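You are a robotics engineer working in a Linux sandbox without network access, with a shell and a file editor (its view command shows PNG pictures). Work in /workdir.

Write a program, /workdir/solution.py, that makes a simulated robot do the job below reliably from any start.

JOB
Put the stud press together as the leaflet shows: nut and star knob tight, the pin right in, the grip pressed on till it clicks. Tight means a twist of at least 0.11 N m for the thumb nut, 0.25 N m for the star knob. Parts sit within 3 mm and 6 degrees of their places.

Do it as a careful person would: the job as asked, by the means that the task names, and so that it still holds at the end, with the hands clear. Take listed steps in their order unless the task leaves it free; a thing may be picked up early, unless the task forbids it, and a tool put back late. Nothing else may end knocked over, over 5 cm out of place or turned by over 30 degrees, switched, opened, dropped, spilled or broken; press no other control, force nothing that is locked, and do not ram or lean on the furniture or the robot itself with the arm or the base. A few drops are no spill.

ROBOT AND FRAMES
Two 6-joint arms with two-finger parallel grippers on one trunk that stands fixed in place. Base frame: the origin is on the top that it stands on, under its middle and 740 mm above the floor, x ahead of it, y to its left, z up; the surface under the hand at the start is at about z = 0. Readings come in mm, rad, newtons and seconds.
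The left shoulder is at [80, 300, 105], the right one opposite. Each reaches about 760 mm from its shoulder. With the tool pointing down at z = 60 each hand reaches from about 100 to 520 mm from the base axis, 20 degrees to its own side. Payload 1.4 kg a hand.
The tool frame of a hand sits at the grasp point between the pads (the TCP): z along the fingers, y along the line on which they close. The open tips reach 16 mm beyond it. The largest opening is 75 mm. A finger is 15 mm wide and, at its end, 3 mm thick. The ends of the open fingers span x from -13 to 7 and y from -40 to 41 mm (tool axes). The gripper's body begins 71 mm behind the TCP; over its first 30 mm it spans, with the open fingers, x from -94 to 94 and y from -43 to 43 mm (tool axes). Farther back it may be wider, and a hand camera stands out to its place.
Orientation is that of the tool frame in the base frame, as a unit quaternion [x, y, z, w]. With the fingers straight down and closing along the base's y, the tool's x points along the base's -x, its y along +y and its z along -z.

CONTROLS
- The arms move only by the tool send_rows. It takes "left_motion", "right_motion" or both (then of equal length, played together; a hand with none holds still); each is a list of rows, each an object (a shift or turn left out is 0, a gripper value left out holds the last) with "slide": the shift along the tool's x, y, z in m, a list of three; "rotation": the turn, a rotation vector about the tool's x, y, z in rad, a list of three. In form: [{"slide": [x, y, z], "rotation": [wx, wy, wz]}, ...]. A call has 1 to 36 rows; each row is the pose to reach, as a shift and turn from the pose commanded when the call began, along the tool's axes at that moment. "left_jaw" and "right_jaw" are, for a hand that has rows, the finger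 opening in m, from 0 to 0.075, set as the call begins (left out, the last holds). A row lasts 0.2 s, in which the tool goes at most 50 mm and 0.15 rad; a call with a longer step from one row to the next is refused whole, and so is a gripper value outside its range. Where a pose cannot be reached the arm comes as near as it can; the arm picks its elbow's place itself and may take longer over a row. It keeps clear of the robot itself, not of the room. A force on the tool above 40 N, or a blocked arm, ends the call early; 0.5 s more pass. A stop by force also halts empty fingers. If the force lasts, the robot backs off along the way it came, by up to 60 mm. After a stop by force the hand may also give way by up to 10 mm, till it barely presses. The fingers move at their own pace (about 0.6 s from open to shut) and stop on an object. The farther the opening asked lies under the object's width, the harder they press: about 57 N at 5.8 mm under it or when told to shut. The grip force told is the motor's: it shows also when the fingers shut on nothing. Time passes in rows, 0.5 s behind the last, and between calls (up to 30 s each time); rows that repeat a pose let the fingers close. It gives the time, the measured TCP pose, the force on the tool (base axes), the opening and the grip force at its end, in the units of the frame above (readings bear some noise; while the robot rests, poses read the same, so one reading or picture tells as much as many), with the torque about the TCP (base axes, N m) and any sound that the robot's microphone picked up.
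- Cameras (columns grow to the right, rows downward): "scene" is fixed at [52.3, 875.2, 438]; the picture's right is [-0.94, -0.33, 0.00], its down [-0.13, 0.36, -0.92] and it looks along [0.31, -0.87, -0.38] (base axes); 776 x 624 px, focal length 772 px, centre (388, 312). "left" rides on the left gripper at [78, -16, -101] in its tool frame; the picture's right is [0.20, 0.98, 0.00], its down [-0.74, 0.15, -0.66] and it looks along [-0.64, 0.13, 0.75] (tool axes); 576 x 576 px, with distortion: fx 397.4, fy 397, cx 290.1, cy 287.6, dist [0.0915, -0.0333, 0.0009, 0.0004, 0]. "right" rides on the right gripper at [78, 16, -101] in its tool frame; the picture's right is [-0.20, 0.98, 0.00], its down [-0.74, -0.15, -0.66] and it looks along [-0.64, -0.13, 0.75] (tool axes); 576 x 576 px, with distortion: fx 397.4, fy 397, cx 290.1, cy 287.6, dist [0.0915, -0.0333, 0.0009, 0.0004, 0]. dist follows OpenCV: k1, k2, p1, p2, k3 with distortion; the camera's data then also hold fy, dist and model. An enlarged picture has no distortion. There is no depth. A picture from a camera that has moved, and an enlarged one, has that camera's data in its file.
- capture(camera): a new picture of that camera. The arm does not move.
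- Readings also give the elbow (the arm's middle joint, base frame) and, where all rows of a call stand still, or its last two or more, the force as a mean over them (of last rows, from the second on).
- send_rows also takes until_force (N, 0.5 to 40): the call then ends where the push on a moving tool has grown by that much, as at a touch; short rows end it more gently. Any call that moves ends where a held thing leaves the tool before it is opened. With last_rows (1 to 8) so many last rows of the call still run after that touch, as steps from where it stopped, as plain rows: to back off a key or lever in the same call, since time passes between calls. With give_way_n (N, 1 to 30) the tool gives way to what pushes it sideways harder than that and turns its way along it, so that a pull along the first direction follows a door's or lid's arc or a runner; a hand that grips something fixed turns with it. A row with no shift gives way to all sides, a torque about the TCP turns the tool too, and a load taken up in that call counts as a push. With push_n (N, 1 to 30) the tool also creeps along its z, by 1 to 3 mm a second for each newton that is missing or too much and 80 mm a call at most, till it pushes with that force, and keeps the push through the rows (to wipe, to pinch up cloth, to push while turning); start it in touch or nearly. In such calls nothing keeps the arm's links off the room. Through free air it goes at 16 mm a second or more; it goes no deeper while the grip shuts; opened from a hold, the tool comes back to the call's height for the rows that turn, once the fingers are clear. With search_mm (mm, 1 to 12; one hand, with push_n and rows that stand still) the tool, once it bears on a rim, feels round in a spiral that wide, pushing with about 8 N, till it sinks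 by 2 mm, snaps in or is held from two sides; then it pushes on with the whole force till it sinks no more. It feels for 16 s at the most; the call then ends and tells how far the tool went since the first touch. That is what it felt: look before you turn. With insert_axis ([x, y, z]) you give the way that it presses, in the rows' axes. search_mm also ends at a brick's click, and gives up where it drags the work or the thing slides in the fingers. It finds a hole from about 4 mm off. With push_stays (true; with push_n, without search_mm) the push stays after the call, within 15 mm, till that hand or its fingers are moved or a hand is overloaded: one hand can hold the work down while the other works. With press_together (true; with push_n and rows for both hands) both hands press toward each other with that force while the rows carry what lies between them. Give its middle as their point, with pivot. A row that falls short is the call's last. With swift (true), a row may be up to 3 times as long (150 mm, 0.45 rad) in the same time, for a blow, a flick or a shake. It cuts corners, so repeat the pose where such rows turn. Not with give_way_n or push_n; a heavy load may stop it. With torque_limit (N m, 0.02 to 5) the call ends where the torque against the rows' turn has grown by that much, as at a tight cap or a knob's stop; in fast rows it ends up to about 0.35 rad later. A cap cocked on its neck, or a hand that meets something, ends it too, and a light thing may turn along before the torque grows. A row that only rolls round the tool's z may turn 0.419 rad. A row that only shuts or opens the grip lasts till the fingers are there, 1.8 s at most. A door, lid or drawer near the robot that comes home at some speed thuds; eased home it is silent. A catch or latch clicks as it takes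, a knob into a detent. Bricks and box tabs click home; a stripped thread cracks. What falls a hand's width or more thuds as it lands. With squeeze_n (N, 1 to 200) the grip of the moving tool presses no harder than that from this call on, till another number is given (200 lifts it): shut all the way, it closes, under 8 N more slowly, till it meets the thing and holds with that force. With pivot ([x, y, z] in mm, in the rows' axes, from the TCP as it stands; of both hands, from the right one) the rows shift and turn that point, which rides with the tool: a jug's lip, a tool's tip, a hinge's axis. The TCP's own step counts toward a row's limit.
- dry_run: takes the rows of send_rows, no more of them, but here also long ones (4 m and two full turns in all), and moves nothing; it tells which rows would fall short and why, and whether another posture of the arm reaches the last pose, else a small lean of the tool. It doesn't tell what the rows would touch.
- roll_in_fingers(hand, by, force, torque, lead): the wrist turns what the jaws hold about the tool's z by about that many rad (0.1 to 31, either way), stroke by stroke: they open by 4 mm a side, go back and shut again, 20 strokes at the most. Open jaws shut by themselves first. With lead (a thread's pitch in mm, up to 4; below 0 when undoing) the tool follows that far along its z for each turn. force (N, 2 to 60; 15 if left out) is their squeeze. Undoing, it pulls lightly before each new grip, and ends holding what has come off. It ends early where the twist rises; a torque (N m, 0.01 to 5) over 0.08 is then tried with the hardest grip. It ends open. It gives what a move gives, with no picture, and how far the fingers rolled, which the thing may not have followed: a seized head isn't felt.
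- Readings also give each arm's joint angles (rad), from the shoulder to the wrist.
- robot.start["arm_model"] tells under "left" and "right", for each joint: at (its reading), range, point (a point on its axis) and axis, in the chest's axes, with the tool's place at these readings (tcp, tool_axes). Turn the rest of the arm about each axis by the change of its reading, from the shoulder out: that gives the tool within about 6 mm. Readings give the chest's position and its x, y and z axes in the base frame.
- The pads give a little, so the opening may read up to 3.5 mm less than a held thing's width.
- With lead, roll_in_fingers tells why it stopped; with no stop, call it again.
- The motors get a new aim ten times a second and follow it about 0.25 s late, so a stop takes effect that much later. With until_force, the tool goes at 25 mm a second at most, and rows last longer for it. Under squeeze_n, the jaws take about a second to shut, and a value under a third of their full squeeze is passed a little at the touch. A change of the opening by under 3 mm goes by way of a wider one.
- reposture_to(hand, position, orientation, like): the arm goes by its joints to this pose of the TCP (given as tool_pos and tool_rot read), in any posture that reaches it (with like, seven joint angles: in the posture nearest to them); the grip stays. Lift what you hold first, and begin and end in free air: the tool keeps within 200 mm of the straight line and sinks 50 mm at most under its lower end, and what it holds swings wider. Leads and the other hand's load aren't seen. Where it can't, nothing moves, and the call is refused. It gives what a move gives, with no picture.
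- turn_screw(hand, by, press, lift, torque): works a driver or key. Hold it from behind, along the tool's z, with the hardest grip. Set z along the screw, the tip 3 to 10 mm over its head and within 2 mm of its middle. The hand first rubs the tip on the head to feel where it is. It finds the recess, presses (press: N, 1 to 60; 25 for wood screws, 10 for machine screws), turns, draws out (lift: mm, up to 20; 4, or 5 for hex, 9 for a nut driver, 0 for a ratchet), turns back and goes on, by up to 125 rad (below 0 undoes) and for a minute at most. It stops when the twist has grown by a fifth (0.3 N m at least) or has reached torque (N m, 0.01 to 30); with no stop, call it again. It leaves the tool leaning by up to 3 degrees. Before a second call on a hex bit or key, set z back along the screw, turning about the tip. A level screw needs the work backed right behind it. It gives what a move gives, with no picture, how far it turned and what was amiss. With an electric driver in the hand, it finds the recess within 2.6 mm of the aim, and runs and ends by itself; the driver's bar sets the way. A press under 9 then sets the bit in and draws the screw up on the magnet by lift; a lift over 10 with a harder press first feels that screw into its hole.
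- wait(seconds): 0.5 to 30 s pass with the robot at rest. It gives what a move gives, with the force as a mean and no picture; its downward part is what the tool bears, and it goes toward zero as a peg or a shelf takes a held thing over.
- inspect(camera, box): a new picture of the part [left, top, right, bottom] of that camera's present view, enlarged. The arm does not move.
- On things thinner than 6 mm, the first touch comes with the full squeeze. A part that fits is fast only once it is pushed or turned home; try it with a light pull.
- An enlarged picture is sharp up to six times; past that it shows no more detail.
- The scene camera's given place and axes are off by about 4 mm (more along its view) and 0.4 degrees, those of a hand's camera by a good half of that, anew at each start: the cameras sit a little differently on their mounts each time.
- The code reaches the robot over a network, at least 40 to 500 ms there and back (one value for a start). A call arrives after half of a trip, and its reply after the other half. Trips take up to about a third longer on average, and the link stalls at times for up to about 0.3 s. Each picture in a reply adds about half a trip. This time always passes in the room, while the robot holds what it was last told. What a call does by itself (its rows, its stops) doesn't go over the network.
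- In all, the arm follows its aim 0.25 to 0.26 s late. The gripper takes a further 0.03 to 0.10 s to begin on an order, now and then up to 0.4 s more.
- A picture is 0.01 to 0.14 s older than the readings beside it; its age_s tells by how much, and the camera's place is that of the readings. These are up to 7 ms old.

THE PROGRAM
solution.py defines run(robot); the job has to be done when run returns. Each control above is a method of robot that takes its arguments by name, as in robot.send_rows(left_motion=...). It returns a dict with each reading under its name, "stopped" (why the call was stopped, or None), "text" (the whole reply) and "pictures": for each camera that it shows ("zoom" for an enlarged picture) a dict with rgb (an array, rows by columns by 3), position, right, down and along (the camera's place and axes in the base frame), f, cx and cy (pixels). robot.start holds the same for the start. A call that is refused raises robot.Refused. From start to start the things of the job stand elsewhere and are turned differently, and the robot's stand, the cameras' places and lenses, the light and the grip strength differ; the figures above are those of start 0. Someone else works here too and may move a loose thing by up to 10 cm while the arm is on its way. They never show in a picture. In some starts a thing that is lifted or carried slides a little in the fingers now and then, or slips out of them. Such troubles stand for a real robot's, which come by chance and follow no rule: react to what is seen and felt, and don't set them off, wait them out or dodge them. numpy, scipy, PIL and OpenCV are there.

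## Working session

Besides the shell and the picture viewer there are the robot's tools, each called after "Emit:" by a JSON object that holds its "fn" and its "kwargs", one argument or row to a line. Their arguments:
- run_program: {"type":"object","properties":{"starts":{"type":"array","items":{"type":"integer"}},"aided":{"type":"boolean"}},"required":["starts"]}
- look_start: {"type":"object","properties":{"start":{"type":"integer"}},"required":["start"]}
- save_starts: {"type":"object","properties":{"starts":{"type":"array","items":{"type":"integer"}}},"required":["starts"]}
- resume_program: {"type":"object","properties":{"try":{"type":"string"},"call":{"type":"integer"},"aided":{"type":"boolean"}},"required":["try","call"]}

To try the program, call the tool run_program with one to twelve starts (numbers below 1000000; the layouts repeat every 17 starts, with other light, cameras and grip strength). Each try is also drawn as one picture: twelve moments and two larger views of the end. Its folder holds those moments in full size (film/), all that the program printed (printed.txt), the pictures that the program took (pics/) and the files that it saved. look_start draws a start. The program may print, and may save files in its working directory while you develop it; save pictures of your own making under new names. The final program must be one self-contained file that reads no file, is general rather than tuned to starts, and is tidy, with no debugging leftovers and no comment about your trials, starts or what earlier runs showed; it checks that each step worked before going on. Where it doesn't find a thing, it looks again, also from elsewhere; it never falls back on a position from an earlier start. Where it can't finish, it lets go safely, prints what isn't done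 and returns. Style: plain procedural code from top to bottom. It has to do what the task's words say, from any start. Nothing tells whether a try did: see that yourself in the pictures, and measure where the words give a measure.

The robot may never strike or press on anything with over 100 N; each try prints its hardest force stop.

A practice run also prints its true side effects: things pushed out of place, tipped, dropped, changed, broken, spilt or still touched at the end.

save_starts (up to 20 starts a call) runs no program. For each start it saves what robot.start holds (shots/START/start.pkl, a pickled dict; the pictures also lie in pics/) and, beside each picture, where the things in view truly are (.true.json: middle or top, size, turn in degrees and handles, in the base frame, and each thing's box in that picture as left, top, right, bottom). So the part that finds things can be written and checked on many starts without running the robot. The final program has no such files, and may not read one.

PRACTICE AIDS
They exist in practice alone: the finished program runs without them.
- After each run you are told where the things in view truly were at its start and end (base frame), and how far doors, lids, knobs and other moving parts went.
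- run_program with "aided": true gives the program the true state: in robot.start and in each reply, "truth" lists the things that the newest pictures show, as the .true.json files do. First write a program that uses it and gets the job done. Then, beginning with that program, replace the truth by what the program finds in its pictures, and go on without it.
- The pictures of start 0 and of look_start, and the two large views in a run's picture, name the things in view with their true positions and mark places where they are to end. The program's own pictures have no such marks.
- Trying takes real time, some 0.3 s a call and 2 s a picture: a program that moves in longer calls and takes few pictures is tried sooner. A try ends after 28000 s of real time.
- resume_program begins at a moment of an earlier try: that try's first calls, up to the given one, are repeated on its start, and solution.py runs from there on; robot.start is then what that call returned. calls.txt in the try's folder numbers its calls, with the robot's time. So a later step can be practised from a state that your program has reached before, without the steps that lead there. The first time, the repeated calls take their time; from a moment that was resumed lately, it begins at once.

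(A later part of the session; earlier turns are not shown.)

```bash
cd /workdir && sed -n 120,500p src/13_assembling.py; cat src/14_job.py
```

```text
            slide(cell, arm, goal, 2.5, push=-pushes[stuck] * way)


def bring_to_press(cell, arm, tool):
    """Carries the held part to just off its place, which has this tool pose. Gives the arms whose cameras see it."""
    thing, step = arm.holds, STEPS[arm.holds.name]
    thing.spin = inverse(cell.things[step.host].pose @ step.seat) @ tool @ arm.grasp
    hover = tool_at(cell, arm, step.depth + HOVER)
    park(cell, cell.arms[OTHER[arm.name]])
    travel(cell, arm, joints_for(arm, hover))
    settle(cell, arm, hover, 2.0)
    lookers = post_watcher(cell, arm, thing)
    measure_grasp(cell, arm, [look(cell, each, outline_of(thing)) for each in lookers])
    snapshot(cell, 'hover ' + thing.name)  #DEV
    return lookers


def insert(cell, arm, lookers):
    """Puts the held part into its place. Where it meets a second rim on the way, it is lined up anew."""
    thing, step = arm.holds, STEPS[arm.holds.name]
    mouth, way = step.depth, seat_of(cell, thing)[1]
    for _ in range(6):
        arm.run_up = run_up(arm, tool_at(cell, arm, mouth), way)
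        line_up(cell, arm, lookers, mouth + 3.5, 0.8, way)
        out = feed_in(cell, arm, lookers, mouth)
        if out < step.caught:
            return
        mouth = out + 0.5 if 12 < out < mouth - 6 else mouth
    raise Trouble(f"the {thing.name} would not go in")


def fetch_and_insert(cell, thing):
    """Gives the arm that now holds the part in its place, and the arms whose cameras see it."""
    arm, tool = fetch(cell, thing)
    snapshot(cell, 'held ' + thing.name)  #DEV
    lookers = bring_to_press(cell, arm, tool)
    insert(cell, arm, lookers)
    return arm, lookers


def inspect_seat(cell, thing, lookers):
    """Measures a part that was let go on the press. Tells whether it is there."""
    middle, reach = outline_of(thing).mean(axis=0), max(42.0, thing.shape.radius)
    sights = sights_of(cell, thing, seat_views(cell, thing, lookers, middle, reach))
    thing.pose = max(spun(thing, thing.pose), key=lambda guess: edge_match(
        thing.shape, fit_shape(thing.shape, guess, sights, loose(1, 8, 1, 0.5)), sights))
    match, thing.pose = refit(thing, sights, loose(2, 3 if len(thing.turns) == 1 else 12, 2, 1))
    log('  seated', thing.name, 'match', match, np.array(off_seat(cell, thing)) / [1, 1, DEG], difference(thing.pose, seat_of(cell, thing)[0]) / [1, 1, 1, DEG, DEG, DEG])  #DEV
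    show(cell, 'seated', sights, thing, thing.pose)  #DEV
    return match > 0.3


def sits(cell, thing, within=None):
    """Whether a part is right in its place or, given a distance, about in line with it and no farther out than that.

    Only the spring has no stud or bore to centre it.
    """
    out, beside, askew = off_seat(cell, thing)
    within, play = (within, 1.8) if within else (min(STEPS[thing.name].caught + 0.3, 2.4), 1.0)
    leeway = 4.3 if thing.name != "spring" else 3.3 if thing.fitted else 2.4
    return -2.5 * play < out < within and beside < leeway and askew < 5.5 * DEG * play


def stroke_gap(thing):
    return 2 * norm(thing.shape.corners[:, :2]).max() + LEAVE - 1


def stroke_ends(cell, arm, thing):
    """The angles between which the hand has room to turn a part on its thread."""
    angles, space = np.arange(-120, 121, 4) * DEG, surroundings(cell, arm, [thing.name], alone=True)
    joints = joints_for(arm, seat_of(cell, thing)[0] @ turn(Z, angles) @ inverse(arm.grasp))
    ease = np.minimum(50 * joint_room(joints) - 2, clearance(cell, space, arm, joints, stroke_gap(thing)))
    stretches = ndimage.label(ease >= min(ease[24:31].min(), 1.0))[0]
    low, high = angles[stretches == stretches[30]][[0, -1]]
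    return low, min(high, low + 144 * DEG)


def screw_on(cell, arm, lookers):
    """Turns the held part down its thread stroke by stroke, till the wrist has twice felt it tight.

    The fingers squeeze only so hard that they slip before the thread comes to harm.
    """
    thing, step, (seat, way) = arm.holds, STEPS[arm.holds.name], seat_of(cell, arm.holds)
    (low, high), grasp = stroke_ends(cell, arm, thing), shifted(arm.grasp, -Y * arm.grasp[1, 3])
    log('  strokes', low / DEG, high / DEG)  #DEV

    def sweep(start, end, waits, **options):
        angles = np.r_[[start] * waits, np.linspace(start, end, int(abs(end - start) / 0.13) + 2)]
        return trace(cell, arm, joints_for(arm, shifted(seat, way * max(out, 0)) @ turn(Z, angles) @ inverse(grasp)), **options)

    arm.holds, out, squeeze, twists = None, off_seat(cell, thing)[0], GENTLE, []
    advance, turned, tight = step.pitch * (high - low) / (2 * np.pi), 0.0, 0
    for stroke in range(int((step.depth + 6) / advance)):
        push = step.push if out > step.caught - 2.5 else 0.0
        stopped = sweep(high if stroke else 0.0, low, 0, push=-way * push, torque_limit=1.2 * step.twist)
        twists.append((arm.torque + np.cross((arm.tool - seat)[:3, 3], arm.force) / 1000) @ way)
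        tight += stopped or twists[-1] - np.clip(np.median(twists), -0.03, 0.08) > step.twist
        out, turned = out - advance, turned + high - low
        log('   turn', stroke, out, 'twist', twists[-1], arm.force, arm.gap, arm.squeeze, (unchain(inverse(arm.foot) @ arm.aim) - arm.motors) / DEG)  #DEV
        sweep(low, high, 3, jaw=stroke_gap(thing))
        if tight == 2 or turned > (6 if out < 3 else 12):
            thing.pose = shifted(thing.pose, way * (max(out, 0) - off_seat(cell, thing)[0]))
            if not (inspect_seat(cell, thing, lookers) and sits(cell, thing, step.depth)):
                raise Trouble(f"the {thing.name} is not on its thread")
            if tight == 2 and sits(cell, thing):
                return
            if off_seat(cell, thing)[0] > out + 0.6 * step.pitch and sits(cell, thing):
                squeeze *= 1.3
            out, turned, tight = off_seat(cell, thing)[0], 0.0, tight * sits(cell, thing)
        jaws(cell, arm, 0, min(squeeze, 200))
        if not -8 < arm.gap - arm.width < 5:
            raise Trouble(f"the {thing.name} is not on its thread")
    raise Trouble(f"the {thing.name} would not come tight")


def push_home(cell, thing, push):
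    """Presses on a part's end with the shut fingertips."""
    way, out = seat_of(cell, thing)[1], off_seat(cell, thing)[0]
    tools = fingertip_poses(apply(seat_of(cell, thing)[0], Z * thing.shape.corners[:, 2].max()), -way, 4000)
    costs = [handling_costs(cell, arm, surroundings(cell, arm, [thing.name], alone=True), tools, 0.0, (out + HOVER) * way)
             + 3 * angle_between(tools[:, :3, 2], -way) for arm in cell.arms.values()]
    if not np.isfinite(np.min(costs)):
        raise Trouble(f"the {thing.name} cannot be reached")
    side, k = divmod(np.argmin(costs), len(tools))
    arm, tool = cell.arms[HANDS[side]], tools[k]
    park(cell, cell.arms[OTHER[arm.name]])
    travel(cell, arm, joints_for(arm, shifted(tool, (out + HOVER) * way)), 1.0)
    settle(cell, arm, shifted(tool, (out + 7) * way), 1.0)
    slide(cell, arm, shifted(tool, (out - 2) * way), 2.0)
    for share in (0.5, 1.0):
        slide(cell, arm, tool, 2.0, push=-way * share * push)
        log('   push', difference(arm.tool, tool)[:3], arm.force)  #DEV
    slide(cell, arm, shifted(tool, (out + HOVER) * way))


def press_in(cell, thing, within):
    """Presses a part that is on its way in till it is seen to be right in and, if it is the grip, has clicked."""
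    host = cell.things[STEPS[thing.name].host]
    shown = [thing, host] if host.name == "lever" else [thing]
    for attempt in range(5):
        middle = outline_of(thing).mean(axis=0)
        outline = np.r_[middle + 50 * np.eye(3), middle - 50 * np.eye(3), outline_of(shown[-1])]
        views = look_round(cell, shown, outline, 2, across=[1.5 * seat_of(cell, thing)[1]])
        riding = inverse(host.pose) @ thing.pose
        sights = sights_of(cell, thing, agree_with(cell, views, host))
        thing.pose = host.pose @ riding
        match, thing.pose = refit(thing, sights, loose(2, 1, 1))
        log('  pressed', match, np.array(off_seat(cell, thing)) / [1, 1, DEG], cell.clicked)  #DEV
        show(cell, 'seated', sights, thing, thing.pose)  #DEV
        if match < 0.3 or not on_press(cell, thing):
            thing.fitted = thing.checked = False
            raise Trouble(f"the {thing.name} is not where it was put")
        if off_seat(cell, thing)[0] < within and (cell.clicked or thing.name != "grip"):
            return
        push_home(cell, thing, STEPS[thing.name].push * min(attempt + 1, 3) / 3)
        thing.pose = seat_of(cell, thing)[0]
    raise Trouble(f"the {thing.name} would not go right in")


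def take_in_place(cell, thing):
    """Takes hold of a part that is already on its thread. Gives the arm."""
    out, way = off_seat(cell, thing)[0], seat_of(cell, thing)[1]
    arm, costs, tools = min(((arm, *seat_options(cell, arm, thing, thing.grasps)) for arm in cell.arms.values()),
                            key=lambda option: option[1].min())
    grasp, spin = np.unravel_index(costs.argmin(), costs.shape)
    arm.grasp, arm.width = thing.grasps.poses[grasp], thing.grasps.widths[grasp]
    thing.spin = thing.spin @ inverse(seat_of(cell, thing)[0]) @ tools[grasp, spin] @ arm.grasp
    tool = shifted(tools[grasp, spin], way * max(out, 0))
    park(cell, cell.arms[OTHER[arm.name]])
    travel(cell, arm, joints_for(arm, tool @ pose(-BACK * Z)), stroke_gap(thing))
    settle(cell, arm, tool @ pose(-BACK * Z), 1.5)
    settle(cell, arm, tool, 1.0, 3)
    jaws(cell, arm, 0, GENTLE)
    arm.holds, thing.pose = thing, arm.tool @ arm.grasp
    return arm


def in_place(cell, thing, within=None):
    """Whether a part that no hand holds is already on the press, as after it has slipped into its place."""
    if holder_of(cell, thing):
        return False
    locate(cell, thing)
    return sits(cell, thing, within)


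def confirm(cell, thing, lookers):
    """Makes sure that a part sits in its place."""
    if not (inspect_seat(cell, thing, lookers) and sits(cell, thing)):
        thing.fitted = thing.checked = False
        raise Trouble(f"the {thing.name} does not sit right")


def leave_in_place(cell, arm, thing, lookers):
    back_off(cell, arm, max(arm.gap, arm.width + LEAVE))
    confirm(cell, thing, lookers)


def fit_part(cell, thing):
    """Fetches a part, puts it in its place and makes sure that it sits there."""
    if not in_place(cell, thing):
        arm, lookers = fetch_and_insert(cell, thing)
        leave_in_place(cell, arm, thing, lookers)
    thing.fitted = True


def fit_ram(cell, ram):
    """Puts the ram through spring and bore, and lets go of it only if the spring is still there to bear it."""
    spring = cell.things["spring"]
    if not in_place(cell, ram):
        arm, tool = fetch(cell, ram)
        snapshot(cell, 'held ram')  #DEV
        lookers = bring_to_press(cell, arm, tool)
        confirm(cell, spring, lookers)
        insert(cell, arm, lookers)
        confirm(cell, spring, lookers)
        leave_in_place(cell, arm, ram, lookers)
    ram.fitted = True


def fit_threaded(cell, thing):
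    """Fetches the nut or the knob, sets it on its stud and screws it tight."""
    if in_place(cell, thing, STEPS[thing.name].depth + 2):
        arm = take_in_place(cell, thing)
        lookers = post_watcher(cell, arm, thing)
    else:
        arm, lookers = fetch_and_insert(cell, thing)
    screw_on(cell, arm, lookers)
    leave_in_place(cell, arm, thing, lookers)
    thing.fitted = True


def remeasure(cell, thing):
    """Head and lever have some play. Measures one of them from several sides, first from the press's middle plane."""
    thing.pose, spread = seat_of(cell, thing)[0], loose(1, 2, 0.2, 0.1) if thing.name == "head" else loose(0.5, 3)
    views = look_round(cell, [thing], outline_of(thing), 3,
                       lambda ways: 4 * abs(ways @ thing.pose[:3, 1]) + abs(ways[:, 2] - 0.8))
    views = [anchor(cell, view, cell.things[STEPS[thing.name].host]) for view in views]
    match, place = refit(thing, sights_of(cell, thing, views), spread)
    log('  again', thing.name, match, difference(place, seat_of(cell, thing)[0]) / [1, 1, 1, DEG, DEG, DEG])  #DEV
    show(cell, 'seated', sights_of(cell, thing, views), thing, place)  #DEV
    if match > 0.3:
        thing.pose = place


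def fit_knob(cell, knob):
    remeasure(cell, cell.things["head"])
    fit_threaded(cell, knob)


def fit_spring(cell, spring):
    remeasure(cell, cell.things["head"])
    fit_part(cell, spring)


def reserve_room(cell):
    """Chooses a posture for the hand with the pin that leaves the hand with the lever a good one too."""
    (left, right), lever, pin = cell.arms.values(), cell.things["lever"], cell.things["pin"]
    left.reserved, options = [], [(np.inf, [])]
    costs, tools = seat_options(cell, right, lever, lever.grasps)
    for k in np.argsort(costs[:, 0])[:40:5]:
        right.reserved = [joints_for(right, tools[k, 0])]
        pin_costs, pin_tools = seat_options(cell, left, pin, pin.grasps)
        ends = shifted(pin_tools.reshape(-1, 4, 4)[pin_costs.argmin()], np.outer([0, 45], seat_of(cell, pin)[1]))
        options.append((costs[k, 0] + pin_costs.min(), joints_for(left, ends)))
    log('  reserve', [round(float(option[0]), 1) for option in options])  #DEV
    left.reserved, right.reserved = min(options, key=lambda option: option[0])[1], []


def fit_lever(cell, lever):
    """The lever would tip out of its fork, so the right hand goes on holding it there; the left has the pin ready."""
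    (left, right), pin = cell.arms.values(), cell.things["pin"]
    if not holder_of(cell, lever):
        if not left.holds:
            locate(cell, pin)
            if lying_options(cell, left, pin, pin.grasps, pin.pose[None], lift_for(cell, pin))[0].min() > 4:
                fetch(cell, pin)
        if left.holds:
            set_aside(cell, left)
        reserve_room(cell)
    right.reserved = [joints_for(right, fetch(cell, lever)[1])]
    snapshot(cell, 'got lever')  #DEV
    fetch(cell, pin)
    lookers = fetch_and_insert(cell, lever)[1]
    if line_up(cell, right, lookers, 0.0, 0.6, seat_of(cell, pin)[1]) > 1.8:
        raise Trouble("the lever's hole is not in line with the fork's")
    right.stays = lever.fitted = True


def fit_pin(cell, pin):
    """Puts the pin through fork and lever, lets go of both, and presses the pin right in."""
    left, right = cell.arms.values()
    if not in_place(cell, pin, 12.0 if right.stays else 22.0):
        if not right.stays:
            cell.things["lever"].fitted = False
            raise Trouble("the lever is without its pin")
        fetch_and_insert(cell, pin)
        back_off(cell, left, left.width + LEAVE)
    if right.stays:
        back_off(cell, right, right.width + SPARE)
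    left.reserved = right.reserved = []
    snapshot(cell, 'pin in')  #DEV
    press_in(cell, pin, 1.2)
    pin.fitted = True


def lead_by_grip(cell, arm, tool, width, angles):
    """Takes hold of the fitted grip and leads the lever to these angles from the press's middle plane, one by one."""
    base, lever, grip = [cell.things[name] for name in ("base", "lever", "grip")]
    park(cell, cell.arms[OTHER[arm.name]])
    travel(cell, arm, joints_for(arm, tool @ pose(-BACK * Z)), width + SPARE)
    on_lever = inverse(lever.pose) @ take_hold(cell, arm, grip, inverse(tool) @ grip.pose, width) @ inverse(arm.grasp)
    for angle in angles:
        askew, _, _, aside = (inverse(base.pose) @ lever.pose)[1]
        lever.pose = nudged(lever.pose, np.r_[-aside * base.pose[:3, 1], 0, 0, angle - askew])
        settle(cell, arm, lever.pose @ on_lever, 0.6, 3)
        log('   led', arm.force)  #DEV
    back_off(cell, arm, width + SPARE)


def set_straight(cell):
    """Head and lever have some play from side to side. If one stands askew, leads it back by the grip and says so."""
    base, head, lever, grip = [cell.things[name] for name in ("base", "head", "lever", "grip")]
    remeasure(cell, head)
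    remeasure(cell, lever)
    grip.pose = seat_of(cell, grip)[0]
    askew, aside = base.pose[:3, 1] @ head.pose[:3, 0], apply(inverse(base.pose) @ grip.pose, 40 * Z)[1]
    angles = [-np.sign(askew) * LEVER_PLAY, 0.0] if abs(askew) > 1.2 * DEG else [0.0] if abs(aside) > 1.4 else []
    arm, costs, tools = min(((arm, *lying_options(cell, arm, grip, grip.grasps, grip.pose[None], 3 * Z))
                             for arm in cell.arms.values()), key=lambda option: option[1].min())
    log('  straight', askew / DEG, aside, angles, arm.name, costs.min())  #DEV
    if not angles or np.isinf(costs.min()):
        return False
    lead_by_grip(cell, arm, tools[0, costs.argmin()], grip.grasps.widths[costs.argmin()], angles)
    return True


def fit_grip(cell, grip):
    """Slides the grip onto the lever and presses it on till it clicks.

    Then sees to it that the pin has not worked its way out and that all stands straight.
    """
    remeasure(cell, cell.things["lever"])
    if not in_place(cell, grip, 25.0):
        arm = fetch_and_insert(cell, grip)[0]
        back_off(cell, arm, arm.width + LEAVE)
        if cell.clicked:
            grip.pose = seat_of(cell, grip)[0]
    snapshot(cell, 'grip on')  #DEV
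    for last in (False, False, True):
        press_in(cell, grip, 2.5)
        press_in(cell, cell.things["pin"], 1.2)
        if last or not set_straight(cell):
            break
    grip.fitted = True
# ---------------------------------------------------------------- the job

PATIENCE = 7


def new_cell(robot):
    """All that is known of the robot and the bench."""
    start, shapes = robot.start, {**hand_shapes(), **press_shapes()}
    cell = Record(robot=robot, arms={hand: new_arm(start, hand) for hand in HANDS}, shapes=shapes, bench={},
                  lenses={hand: new_view(start["pictures"][hand], hand) for hand in HANDS},
                  things={name: new_thing(shapes, name) for name in THINGS}, clutter=np.zeros((1, 3)),
                  walls=np.array([(0, -1, 0, -500.0)]), clicked=False)
    take_readings(cell, start)
    return cell


def unfold(cell):
    """Lifts the hands from where they start."""
    for arm in cell.arms.values():
        swing(cell, arm, np.array([0, -0.2, 1.26, 1.6, 0, 0]), jaw=4)
        swing(cell, arm, PARK)


def get_bearings(cell, base):
    """Calibrates the arms, finds the things and measures the press's base."""
    views = survey(cell)
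    if not calibrate(cell, views):
        raise Trouble("the pictures of the bench do not agree")
    for view in views:
        arm = cell.arms[view.camera]
        view.screens = hand_pieces(cell, arm, true_chain(arm, view.joints)[0], view.gap)[:3]
    take_readings(cell, cell.robot.wait(seconds=0.5))
    keep(cell, 'survey', views)  #DEV
    search(cell, views, base)
    locate(cell, base)
    base.fitted = True


def clear_up(cell, empty_hands):
    """Gets the arms back into free air after trouble and, if need be, puts down what they hold."""
    take_readings(cell, cell.robot.wait(seconds=0.5))
    pin = cell.things["pin"]
    for arm in cell.arms.values():
        if empty_hands and arm.stays:
            if pin.pose is not None and not holder_of(cell, pin) and sits(cell, pin, 20):
                back_off(cell, arm, arm.width + SPARE)
            else:
                arm.stays = arm.holds.fitted = False
        retreat(cell, arm)
    for arm in cell.arms.values():
        if empty_hands and arm.holds:
            set_aside(cell, arm)


def attempt(cell, action, *arguments, tries=1):
    """Tells whether an action went through without trouble in so many tries."""
    for _ in range(tries):
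        try:
            action(cell, *arguments)
            return True
        except (Trouble, cell.robot.Refused) as trouble:
            print("Trouble:", trouble)
            log('TROUBLE', trouble)  #DEV
    return False


def run(robot):
    cell = resumed(robot)  #DEV
    if not cell:  #DEV
        cell = new_cell(Counted(robot))  #DEV
        attempt(cell, unfold, tries=2)  #DEV
    #FINAL cell = new_cell(robot)
    #FINAL attempt(cell, unfold, tries=2)
    actions = {"base": get_bearings, "nut": fit_threaded, "knob": fit_knob, "spring": fit_spring, "ram": fit_ram,
               "lever": fit_lever, "pin": fit_pin, "grip": fit_grip}
    order = [cell.things[name] for name in ("base", *STEPS)]
    while (thing := next((thing for thing in order if not thing.fitted), None)) and thing.failures < PATIENCE:
        if thing.name not in PLAN: break  #DEV
        snapshot(cell, 'before ' + thing.name)  #DEV
        if not attempt(cell, actions.get(thing.name, fit_part), thing):
            thing.failures += 1
            attempt(cell, clear_up, thing.failures % 2 == 0, tries=3)
    attempt(cell, clear_up, True, tries=3)
    for arm in cell.arms.values():
        attempt(cell, park, arm, tries=3)
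    missing = [STEPS[name].title for name in STEPS if not cell.things[name].fitted]
    print("Not done: " + ", ".join(missing) + "." if missing else "The press is put together.")
```

```bash
cd /workdir && tail -40 runs/027_start99/printed.txt | cut -c1-220; grep -n SNAP runs/027_start99/log.txt | tail -5; tail -30 runs/027_start99/log.txt | cut -c1-200
```

```text
Trouble: the pin slipped out of the fingers
Trouble: the left arm fell short: stopped in row 1 (left hand): the held thing left the tool; the commanded pose is now the measured one
Traceback (most recent call last):
  File "solution.py", line 2590, in run
    if not attempt(cell, actions.get(thing.name, fit_part), thing):
           ~~~~~~~^^^^^^^^^^^^^^^^^^^^^^^^^^^^^^^^^^^^^^^^^^^^^^^^
  File "solution.py", line 2569, in attempt
    action(cell, *arguments)
    ~~~~~~^^^^^^^^^^^^^^^^^^
  File "solution.py", line 2436, in fit_lever
    fetch(cell, pin)
    ~~~~~^^^^^^^^^^^
  File "solution.py", line 1999, in fetch
    plan = make_plan(cell, thing, 0)
  File "solution.py", line 1784, in make_plan
    grasps, places = thing.grasps, free_places(cell, thing, count)
                                   ~~~~~~~~~~~^^^^^^^^^^^^^^^^^^^^
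  File "solution.py", line 1752, in free_places
    now = thing.pose[2, :3] if len(thing.turns) == 1 else thing.pose[2, 2] * Z
                                                          ~~~~~~~~~~^^^^^^
TypeError: 'NoneType' object is not subscriptable
497:[1408] SNAP before lever call 650 t 1674.00 cpu 193.32
545:[1577] SNAP got lever call 720 t 1839.70 cpu 230.94
560:[1601] SNAP held lever call 734 t 1868.50 cpu 233.88
566:[1627] SNAP before lever call 747 t 1899.80 cpu 234.68
568:[1628] SNAP got lever call 748 t 1901.20 cpu 234.93
[1564]     settle [-0.87 -1.24  3.15] [-0.05 -0.36 -0.28]
[1565]     settle [-0.   -0.27  2.22] [0.01 0.05 0.28]
[1567]   shut 18.00 of 17.19 52.50 [ 0.06 -0.27  1.76 -0.19 -0.27  0.02]
[1575]   grasp lever 2 match 0.78 [ 3.32 -0.37 -0.38  0.7  -0.06  0.64] gap 17.80
[1575]       pic 85
[1576]  plan lever -0.12 None right 0
[1577] SNAP got lever call 720 t 1839.70 cpu 230.94
[1579]  plan pin 2.09 pick_up left 0
[1587]     settle [0.99 1.13 1.19] [0.03 0.28 0.29]
[1588]     settle [ 0.79 -0.23  0.77] [-0.16 -0.04  0.35]
[1590]   hover pin left match 0.86 141.22 [-0.35 -0.35  0.01  0.    0.    0.04]
[1590]       pic 86
[1591]     settle [-0.1   0.09 -2.44] [ 0.2   0.14 -0.15]
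[1592]     settle [ 0.27 -0.39 -0.05] [ 0.   -0.02 -0.13]
[1594]   shut 13.70 of 15 52.50 [-0.07  0.71  0.09 -0.13  0.09  0.26]
[1598]     settle [ 0.66 -0.3   3.6 ] [-0.32 -0.6   0.03]
[1599]     settle [-0.18 -0.01  0.11] [-0.09 -0.07  0.  ]
[1600]   grasp pin 1 match 0.87 [-0.19 -0.21 -0.19  0.02  0.37 -0.01] gap 13.70
[1600]       pic 87
[1600]  plan pin 0.24 None left 0
[1600]  plan lever 1.98 None right 0
[1601] SNAP held lever call 734 t 1868.50 cpu 233.88
[1611]     settle [-1.44  0.58 -0.73] [ 0.01 -0.03  0.03]
[1618] SOUND 739 heard: thud
[1618] TROUBLE the pin slipped out of the fingers
[1620] STOP left stopped in row 1 (left hand): the held thing left the tool; the commanded pose is now the measured one [ 0.9 -0.3 -0.9] 
[1620] TROUBLE the left arm fell short: stopped in row 1 (left hand): the held thing left the tool; the commanded pose is now the measured one
[1627] SNAP before lever call 747 t 1899.80 cpu 234.68
[1627]  plan lever 1.98 None right 0
[1628] SNAP got lever call 748 t 1901.20 cpu 234.93
```

```bash
cd /workdir && cat src/03_motion.py src/10_looking.py; sed -n 1,120p src/13_assembling.py
```

```text
# ---------------------------------------------------------------- moving

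RUN_UP = np.array([0.6, 1.0, 1.0, 0.8, 0.7, 0.7]) * DEG


def told_pose(arm, joints):
    """The tool pose that the robot reads, and is to be told, at these joint readings."""
    return arm.foot @ chain(joints)[0]


def load_lead(arm, joints):
    """How far the command has to lead for the soft joints to bear what the hand holds."""
    return yielding(joints, apply(arm.grasp, arm.holds.shape.middle), arm.holds.weight * Z) if arm.holds else 0


def send(cell, arm, aims, jaw=None, **options):
    """Rows through these told poses, in as many calls as it takes. Tells whether a torque limit ended them.

    Any other stop is trouble, and so is a lost part.
    """
    if jaw is not None:
        options[arm.name + "_jaw"] = float(np.clip(jaw, 0, 75)) / 1000
    for first in range(0, len(aims), 36):
        steps = inverse(arm.aim) @ np.array(aims[first:first + 36])
        rows = [{"slide": (step[:3, 3] / 1000).tolist(), "rotation": rotvec(step).tolist()} for step in steps]
        reply = take_readings(cell, cell.robot.send_rows(**{arm.name + "_motion": rows}, **options))
        arm.aim = last = np.array(aims[first + len(rows) - 1])
        heard = reply["text"].partition("heard:")[2].partition("\n")[0]
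        cell.clicked = "snap" in heard or "click" in heard or cell.clicked and "pop" not in heard
        if reply["stopped"] or "out of reach" in reply["text"]:
            log('STOP', arm.name, reply["stopped"], arm.force, reply["text"][-200:] if not reply["stopped"] else '')  #DEV
            arm.aim, arm.meant = told_pose(arm, arm.motors + load_lead(arm, arm.motors)), arm.joints
        record(arm)  #DEV
        for each in cell.arms.values():
            if each.holds and each.gap < 0.1 * each.width:
                lost, each.holds, each.stays = each.holds, None, False
                lost.pose, lost.fitted = None, False
                raise Trouble(f"the {lost.name} slipped out of the fingers")
        if reply["stopped"] and "torque_limit" in options and norm(arm.force) < 20:
            return "left the tool" not in reply["stopped"]
        if reply["stopped"] or "leant on" in reply["text"] or norm((arm.aim - last)[:3, 3]) > 10:
            arm.trim = np.zeros(6)
            if "would meet" in reply["text"]:
                arm.balked = np.r_[arm.balked, [arm.joints]]
            raise Trouble(f"the {arm.name} arm fell short: {reply['stopped'] or 'it can go no farther'}")
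    return False


def line(start, goal, pace):
    """Poses along the straight way, so many mm a row at the most."""
    step = difference(goal, start)
    count = int(max(norm(step[:3]) / pace, norm(step[3:]) / min(0.12, pace / 60))) + 1
    return nudged(start, np.outer(np.arange(1, count + 1) / count, step))


def trace(cell, arm, joints, push=np.zeros(3), **options):
    """Goes through these joint readings, a row each, bearing the load and pushing with it or with the fingertips."""
    lead = arm.trim + yielding(joints, arm.grasp[:3, 3] if arm.holds else 12 * Z, push) + load_lead(arm, joints)
    aims, arm.meant = told_pose(arm, np.clip(joints + lead, JOINT_LOW, JOINT_HIGH)), joints[-1]
    arm.joints = [arm.joints, *joints[abs(joints[:, 0] - joints[-1, 0]) > 0.45 * DEG]][-1]
    return send(cell, arm, [*line(arm.aim, aims[0], 6.0), *aims[1:], aims[-1], aims[-1]], **options)


def recentre(arm):
    """In free air an empty hand's command lies where the tool is read to be; mends the bookkeeping where it has drifted."""
    off = difference(told_pose(arm, arm.motors), arm.aim)
    share = np.repeat([1 if norm(off[:3]) > 4 else 0.2, 1 if norm(off[3:]) > 1.5 * DEG else 0.15], 3)
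    arm.aim = nudged(arm.aim, off * share)


def swing(cell, arm, goal, **options):
    """Takes all joints to these readings together, starting and ending gently."""
    joints, arm.trim = np.linspace(arm.joints, goal, 400), np.zeros(6)
    way = told_pose(arm, joints)
    strides, pace = inverse(way[:-1]) @ way[1:], 25.0 if arm.holds else 38.0
    effort = np.r_[0, np.cumsum(np.maximum(norm(strides[:, :3, 3]) / pace, norm(rotvec(strides)) / 0.12))]
    count = int(effort[-1]) + 3
    speed = np.minimum(1, np.minimum(np.arange(1, count + 1), np.arange(count, 0, -1)) / 3)
    marks = np.searchsorted(effort, np.cumsum(speed)[:-1] / speed.sum() * effort[-1])
    trace(cell, arm, joints[[*marks, -1, -1]], **options)
    if not arm.holds and norm(arm.force) < 6:
        recentre(arm)


def slide(cell, arm, goal, pace=6.0, **options):
    """Goes straight to a true tool pose."""
    trace(cell, arm, joints_for(arm, line(true_chain(arm, arm.meant)[0], goal, pace)), **options)


def run_up(arm, goal, way):
    """Rows of joint offsets that come in along the way with every joint in motion, so that friction and play repeat."""
    here = joints_for(arm, goal)
    rate = joints_for(arm, shifted(goal, way)) - here
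    extra = np.sign(rate) * np.maximum(RUN_UP - abs(10 * rate), 0)
    dip = max(((goal - true_chain(arm, here + extra)[0]) @ arm.grasp)[:3, 3] @ way, 0)
    far = rate * (10 + dip)
    return np.array([far, far, far + extra, far + extra, *np.outer([10, 7.5, 5, 2.5, 0], rate)])


def settle(cell, arm, goal, within, tries=4):
    """Goes to a true tool pose in free air, and takes out what the soft joints leave at the TCP or a held part's tip."""
    tip = arm.grasp if arm.holds else np.eye(4)
    for _ in range(tries):
        slide(cell, arm, goal)
        miss = difference(goal @ tip, arm.tool @ tip)
        log('    settle', miss[:3], miss[3:] / DEG)  #DEV
        if norm(miss[:3]) < within and norm(miss[3:]) < (0.5 + within) * DEG:
            break
        correct(arm, goal, 0.8)


def correct(arm, goal, share):
    """Lets the command lead by a share of what the tool misses a pose by. Friction alone never calls for much."""
    arm.trim = arm.trim + share * (joints_for(arm, goal) - arm.joints)
    if np.any(abs(arm.trim) > [0.04, 0.05, 0.05, 0.12, 0.12, 0.12]):
        arm.trim = np.zeros(6)
        raise Trouble(f"something is in the {arm.name} hand's way")


def jaws(cell, arm, opening, squeeze=200.0):
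    """Sets the fingers and waits till they are there."""
    send(cell, arm, [arm.aim] * (6 if opening == 0 else 3), opening, squeeze_n=float(squeeze))


def let_go(cell, arm, gap):
    """Takes the strain off the hand and opens the fingers."""
    arm.holds, arm.stays, arm.trim = None, False, np.zeros(6)
    trace(cell, arm, arm.motors[None])
    jaws(cell, arm, gap)
# ---------------------------------------------------------------- looking

# Postures of the left arm, in degrees, that look over its half of the bench from high above anything on it.
SURVEY = np.array([
    (17, -52, 101, 95, 27, -49), (46, 2, 85, 84, 46, -111), (26, -8, 87, 97, 34, -113), (-29, 26, 59, 87, 56, -96),
    (-43, -14, 93, 95, 48, -49), (-41, 4, 79, 94, 54, -5), (-57, -13, 80, 97, 9, -45), (-36, -23, 92, 97, -18, -110),
    (-6, -17, 84, 97, -5, -112), (-50, -6, 99, 29, 14, -113), (-45, 34, 22, 94, 12, -45), (-47, 7, 66, 96, -19, 21),
    (-74, 4, 82, 97, -46, 100), (-46, 33, 27, 97, -6, 101), (-16, 5, 68, 97, -1, 110), (28, -27, 93, 97, 6, 104),
    (-14, -25, 102, 86, -31, 109), (-91, -44, 102, 92, -24, 93)]) * DEG


def look(cell, arm, points=None):
    """A picture from a hand's camera; with points, enlarged round them."""
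    if points is None:
        picture = cell.robot.capture(camera=arm.name)["pictures"][arm.name]
    else:
        lens = cell.lenses[arm.name]
        lens.pose = camera_pose(arm, arm.joints)
        pixels, size = project(lens, points), lens.rgb.shape[0]
        half = np.clip(np.ptp(pixels, axis=0).max() / 2 + 18, size / 12, size / 2)
        middle = np.clip((pixels.min(axis=0) + pixels.max(axis=0)) / 2, half, size - half)
        corners = [int(round(v)) for v in (*(middle - half), *(middle + half))]
        picture = cell.robot.inspect(camera=arm.name, box=corners)["pictures"]["zoom"]
    view, other = hand_view(arm, picture), cell.arms[OTHER[arm.name]]
    view.screens = hand_pieces(cell, arm, arm.tool, arm.gap)[:3] + hand_pieces(cell, other, other.tool, other.gap)
    return view


def viewpoint(cell, arm, points, screens, dislike):
    """Joint readings from which a hand's camera sees the points, or None. dislike rates the directions to the camera."""
    count, middle, radius = 20000, points.mean(axis=0), norm(points - points.mean(axis=0)).max()
    away = RANDOM.uniform(175 + 0.7 * radius, 330 + 2 * radius, count)
    spots = apply(arm.mount, unit(RANDOM.uniform([-0.3, -0.45, 1], [0.3, -0.3, 1], (count, 3))) * away[:, None])
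    axes = Rotation.random(count, RANDOM).as_matrix()
    tools = pose(middle - (axes @ spots[..., None])[..., 0], axes)
    joints = joints_for(arm, tools)
    costs = (dislike(unit((tools @ arm.mount)[:, :3, 3] - middle)) + abs(away - 175 - 1.8 * radius) / 500
             + norm((joints - arm.joints) * JOINT_LEVER) / 2500)
    order = np.argsort(costs)
    order = order[joint_room(joints[order]) > 0.08]
    space, lens, other = surroundings(cell, arm), cell.lenses[arm.name], cell.arms[OTHER[arm.name]]
    links = arm_balls(cell, other, other.joints[None], other.gap)[0, -10:]
    screens, best = screens + hand_pieces(cell, other, other.tool, other.gap), (np.inf, None)
    for k in order[:700]:
        if costs[k] > best[0]:
            break
        if clearance(cell, space, arm, joints[k], arm.gap, load_of(arm))[0] < 20:
            continue
        lens.pose = tools[k] @ arm.mount
        if (cdist(np.linspace(lens.pose[:3, 3], middle, 12), links[:, :3]) > links[:, 3]).all():
            seen = unblocked(lens, points, screens + hand_pieces(cell, arm, tools[k], arm.gap)[:3]).mean()
            if seen > 0.15 and costs[k] + 2 * (1 - seen) < best[0]:
                best = (costs[k] + 2 * (1 - seen), joints[k])
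    return best[1]


def go_and_see(cell, arm, points, screens, dislike):
    """Takes a hand's camera to where it sees the points. Tells whether it got there."""
    for _ in range(2):
        joints = viewpoint(cell, arm, points, screens, dislike)
        route = None if joints is None else find_route(cell, arm, joints, arm.gap)
        if route is not None:
            travel(cell, arm, joints, route=route)
            return True
    return False


def unlike(taken):
    """A rating of directions that favours looking slantwise from above, and across these directions."""
    return lambda ways: sum(1.5 * (ways @ way) ** 2 for way in taken) + abs(ways[:, 2] - 0.6)


def nearer_first(cell, place):
    return sorted(cell.arms.values(), key=lambda arm: (arm.holds is not None, norm(arm.foot[:3, 3] - place)))


def look_round(cell, things, outline, count, first=None, across=()):
    """Up to so many pictures of some things from different sides, by whichever hand can take them."""
    views, points = [], np.concatenate([sample_points(thing) for thing in things])
    for arm in nearer_first(cell, points[0]):
        while len(views) < count and not arm.stays:
            taken = [unit(view.pose[:3, 3] - points.mean(axis=0)) for view in views]
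            dislike = first if first and not views else unlike([*taken, *across])
            park(cell, cell.arms[OTHER[arm.name]])
            if not go_and_see(cell, arm, points, screens_for(cell, things), dislike):
                break
            views.append(look(cell, arm, outline))
    return views


def screens_for(cell, things):
    return [(other.shape, other.pose) for other in standing_things(cell, [thing.name for thing in things])]


def outline_of(thing):
    return apply(thing.pose, thing.shape.bounds)


def sample_points(thing):
    """A few points on a thing's upper surfaces."""
    points = apply(thing.pose, thing.shape.skin[::len(thing.shape.skin) // 60])
    return points[points[:, 2] > np.percentile(points[:, 2], 35)]


def survey(cell):
    """Pictures of the whole bench from the free hands. Where there is no room, the arm is turned less far."""
    views = []
    for arm in cell.arms.values():
        park(cell, arm)
    for arm in [arm for arm in cell.arms.values() if not arm.holds]:
        side, space = SIDE[arm.name], surroundings(cell, arm)
        for posture in SURVEY:
            choices = posture * [(side * share, 1, 1, 1, side, side) for share in np.linspace(1, 0.3, 15)]
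            for joints in choices[clearance(cell, space, arm, choices, arm.gap) > 18][:1]:
                travel(cell, arm, joints, 4.0)
                views.append(look(cell, arm))
        park(cell, arm)
    return views


def search(cell, views, wanted):
    """Finds out from a survey which loose things still lie where they did, and where the others are."""
    for thing in standing_things(cell):
        if not thing.fitted and judge(cell, thing, thing.pose, views, 3.0)[0] < 0.5:
            thing.pose = None
    for thing in cell.things.values():
        thing.checked &= thing.pose is not None
    note_clutter(cell, views, hunt(cell, views, wanted))


def close_guesses(cell, thing):
    """The poses that a thing may have where it was seen from afar.

    A round one may lie either way round, but not with its head in the block.
    """
    middle = outline_of(thing).mean(axis=0)
    flipped, turned = [pose(middle) @ turn(axis, np.pi) @ pose(-middle) @ thing.pose for axis in (thing.pose[:3, 0], Z)]
    if thing.shape.wire and flipped[2, 2] > 0:
        return spun(thing, flipped)
    if on_press(cell, thing):
        return spun(thing, thing.pose) + press_seats(cell, thing)
    ways = [thing.pose, flipped, turned] if len(thing.turns) == ROUND and not thing.shape.wire else spun(thing, thing.pose)
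    block = [other for other in standing_things(cell, [thing.name]) if other.name == "block"]
    head_free = unexplained(block, apply(np.array(ways), Z * (thing.shape.bounds[-1] - 4)), 6.0)
    return [guess for way, free in zip(ways, head_free) if free or not head_free.any() for guess in slid(thing, way)]


def best_lookalike(cell, thing, place, sights):
    """How well the best of the other loose brass parts fits where a brass part seems to be, top on top."""
    matches = [0.0]
    for other in cell.things.values():
        if other.colour == thing.colour == BRASS and other is not thing and not (other.fitted or other.handled):
            guess = place @ pose(Z * (thing.shape.bounds[-1] - other.shape.bounds[-1]))
            matches.append(fit_resting(other, guess, sights, (4.0, 1.5, 0.8))[0])
    return max(matches)


def look_closely(cell, thing):
    """Fits a thing in enlarged pictures. Tells whether it is there."""
    count, least = (2, 0.44) if thing.name in STEPS else (4, 0.33)
    endwise = (lambda ways: -3 * abs(ways @ thing.pose[:3, 2])) if thing.name == "grip" and not on_press(cell, thing) else None
    views = look_round(cell, [thing], outline_of(thing), count, endwise)
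    sights = sights_of(cell, thing, views)
    finds = [fit_resting(thing, guess, sights, reaches) for guess in close_guesses(cell, thing)
             for reaches in ((4.0, 1.5, 0.8), (1.5, 0.8))]
    if thing.name == "grip":
        match, place = max(finds, key=lambda find: edge_match(cell.shapes["grip with its bore stressed"], find[1], sights)[0])
    else:
        match, place = max(finds, key=lambda find: find[0])
    log(' close', thing.name, len(views), 'match', match, best_lookalike(cell, thing, place, sights), difference(place, thing.pose) / [1, 1, 1, DEG, DEG, DEG], place[:3, 3])  #DEV
    show(cell, 'close', sights, thing, place)  #DEV
    if match > max(least - 0.02 * thing.failures, best_lookalike(cell, thing, place, sights) - 0.04):
        thing.pose, thing.match, thing.not_at = place, match, []
    elif views:
        thing.pose, thing.not_at = None, [*thing.not_at, thing.pose]
    return thing.pose is not None


def locate(cell, thing):
    """Makes sure of where a thing is. If it is not there, looks the whole bench over, in the end also among its likes."""
    views = []
    for _ in range(5):
        if thing.pose is None:
            for other in standing_things(cell):
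                if views and other.colour == thing.colour and not (other.checked or other.fitted):
                    other.pose = None
            views = views or survey(cell)
            search(cell, views, thing)
        if thing.pose is not None and (thing.checked or look_closely(cell, thing)):
            thing.checked = True
            return
    raise Trouble(f"the {thing.name} is nowhere to be seen")
# ---------------------------------------------------------------- fitting parts

GENTLE = 27.0
LEVER_PLAY = 3.5 * DEG


def anchor(cell, view, host):
    """Corrects a view's pose so that a fixed piece of the press lies in the picture where it is known to be.

    The fitted die counts as part of the base, and the fitted head stands in for it where it hides it.
    """
    axes, shape, die, head = view.pose[:3, :3], host.shape, cell.things["die"], cell.things["head"]
    sights = sights_of(cell, host, [view])
    if host.name == "base" and die.fitted:
        shape = cell.shapes["base with its die"]
        sights = [(view, [screen for screen in screens if screen[0] is not die.shape]) for _, screens in sights]
    spread = block_diag(axes * [1.5, 1.5, 0.3], 0.01 * DEG * axes)
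    starts = [host.pose, *shifted(host.pose, arc((0, 0), 3.5, 0, 315, 8) @ axes.T[:2])]
    found = max((fit_shape(shape, start, sights, spread, (3.0, 1.5, 0.7), host.pose) for start in starts),
                key=lambda place: edge_match(shape, place, sights)[0] - 0.008 * norm((place - host.pose)[:3, 3]))
    match, length = edge_match(shape, found, sights)
    log('   anchor', view.camera, match, length, (found - host.pose)[:3, 3])  #DEV
    if match > 0.25 and length > 40:
        view.pose = host.pose @ inverse(found) @ view.pose
    elif host.name == "base" and head.fitted:
        anchor(cell, view, head)
    return view


def agree_with(cell, views, host):
    """Makes views agree with a part's host. The lever has play in its fork, so it is measured anew first."""
    if host.name == "lever":
        match, place = refit(host, sights_of(cell, host, views), loose(1.5, 1.5, 1.5, 0.2))
        log('   lever', match, difference(place, host.pose) / [1, 1, 1, DEG, DEG, DEG])  #DEV
        if match > 0.25:
            host.pose = place
    return [anchor(cell, view, host) for view in views]


def seat_views(cell, thing, arms, middle, reach=42.0):
    """Enlarged pictures round a point of the press from these hands, made to agree with the part's host."""
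    host = cell.things[STEPS[thing.name].host]
    reach *= 2 if host.name == "lever" else 1
    return agree_with(cell, [look(cell, arm, middle + reach * np.r_[np.eye(3), -np.eye(3)]) for arm in arms], host)


def post_watcher(cell, arm, thing):
    """Brings the other hand's camera to watch from the side as a held part is fitted. Gives the arms that can look."""
    step, watcher, (seat, way) = STEPS[thing.name], cell.arms[OTHER[arm.name]], seat_of(cell, thing)
    if watcher.stays:
        return [arm, watcher]
    mouth = seat[:3, 3] + way * (0 if thing.name == "lever" else step.depth)
    own = unit(np.cross(way, np.cross(camera_pose(arm, arm.joints)[:3, 3] - mouth, way)))
    points = mouth + np.outer(np.linspace(8, HOVER + 14, 40), way) + RANDOM.uniform(-7, 7, (40, 3))
    angles = np.linspace(*stroke_ends(cell, arm, thing), 6) if step.twist else np.zeros(1)
    tools = seat @ turn(Z, angles) @ inverse(arm.grasp)
    arm.booked = list(joints_for(arm, np.r_[tools, tools[:1] @ pose(-BACK * Z)]))
    posted = go_and_see(cell, watcher, points, screens_for(cell, [thing]),
                        lambda ways: 2 * (ways @ own) ** 2 + 2 * abs(ways @ way - 0.3))
    arm.booked = []
    return [arm, watcher] if posted else [arm]


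def tool_at(cell, arm, out):
    """The tool's pose with the held part so far out from its place. The ram goes by way of where the spring stands."""
    seat, way = seat_of(cell, arm.holds)
    if arm.holds.name == "ram":
        seat = shifted(seat, (cell.things["spring"].pose - seat)[:3, 3] * [1, 1, 0] * np.interp(out, [82, 94], [0, 0.7]))
    return shifted(seat, way * out) @ inverse(arm.grasp)


def line_up(cell, arm, lookers, out, within, free):
    """Runs the held part up to so far out from its place till the cameras see it come there, but for the free direction.

    Gives what it still misses by.
    """
    for attempt in range(7):
        goal = tool_at(cell, arm, out)
        trace(cell, arm, joints_for(arm, goal) + arm.run_up)
        measure_grasp(cell, arm, seat_views(cell, arm.holds, lookers, arm.holds.pose[:3, 3]))
        miss = difference(tool_at(cell, arm, out) @ arm.grasp, arm.holds.pose)
        log('   line', miss / [1, 1, 1, DEG, DEG, DEG])  #DEV
        correct(arm, goal, 0.6 if attempt else 1.0)
        across = norm(np.cross(miss[:3], free))
        if attempt and across < max(within, 0.2 * attempt) and norm(miss[:3]) < 2 and norm(miss[3:]) < 1.5 * DEG:
            break
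    return across


def feel_round(cell, arm, goal, way, push):
    """Leads the soft arm round in a widening spiral, so that a part that bears on a rim slips into the hole."""
    across = unit(np.cross(way, RANDOM.normal(size=3)))
    shifts = rot(np.outer(np.arange(30) * 0.7, way)) @ across * np.r_[np.linspace(1.5, 5 + push, 27), 3, 1.5, 0][:, None]
    trace(cell, arm, joints_for(arm, shifted(goal, shifts)), -push * way)


def feed_in(cell, arm, lookers, mouth):
    """Tries the held part in a mouth so far out from its place and, if it enters, feeds it on, pushing where it sticks.

    Gives how far it is still out.
    """
    thing, step, way = arm.holds, STEPS[arm.holds.name], seat_of(cell, arm.holds)[1]
    trace(cell, arm, joints_for(arm, tool_at(cell, arm, max(mouth - 4.5, -1.0))) + arm.run_up)
    pushes = [push for push in (0, 0, 1.5, 3, 6, 9, 13, 18, 24, 30) if push <= step.push]
    before, stuck, cell.clicked = mouth, 0, False
    while True:
        if thing.name == "lever":
            measure_grasp(cell, arm, seat_views(cell, thing, lookers, thing.pose[:3, 3]))
        out = off_seat(cell, thing)[0]
        log('   feed', pushes[stuck], out, difference(thing.pose, seat_of(cell, thing)[0]) / [1, 1, 1, DEG, DEG, DEG], arm.force)  #DEV
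        stuck = max(stuck - 2, 0) if out < before - 2.3 else stuck + 1
        home = cell.clicked if thing.name == "grip" else out < (step.caught if step.twist else step.short + 0.8)
        entered = out < mouth - (10 if thing.name == "grip" else 2.3)
        if home or stuck >= (len(pushes) if entered else 1 if mouth in (0, 100) else 3):
            return out
        goal, before = tool_at(cell, arm, max(out - (4 if stuck else 8), step.short - 2)), min(out, before)
        if stuck and pushes[stuck] < 5 and out > step.caught:
            feel_round(cell, arm, goal, way, pushes[stuck])
        else:
            slide(cell, arm, goal, 2.5, push=-pushes[stuck] * way)
```

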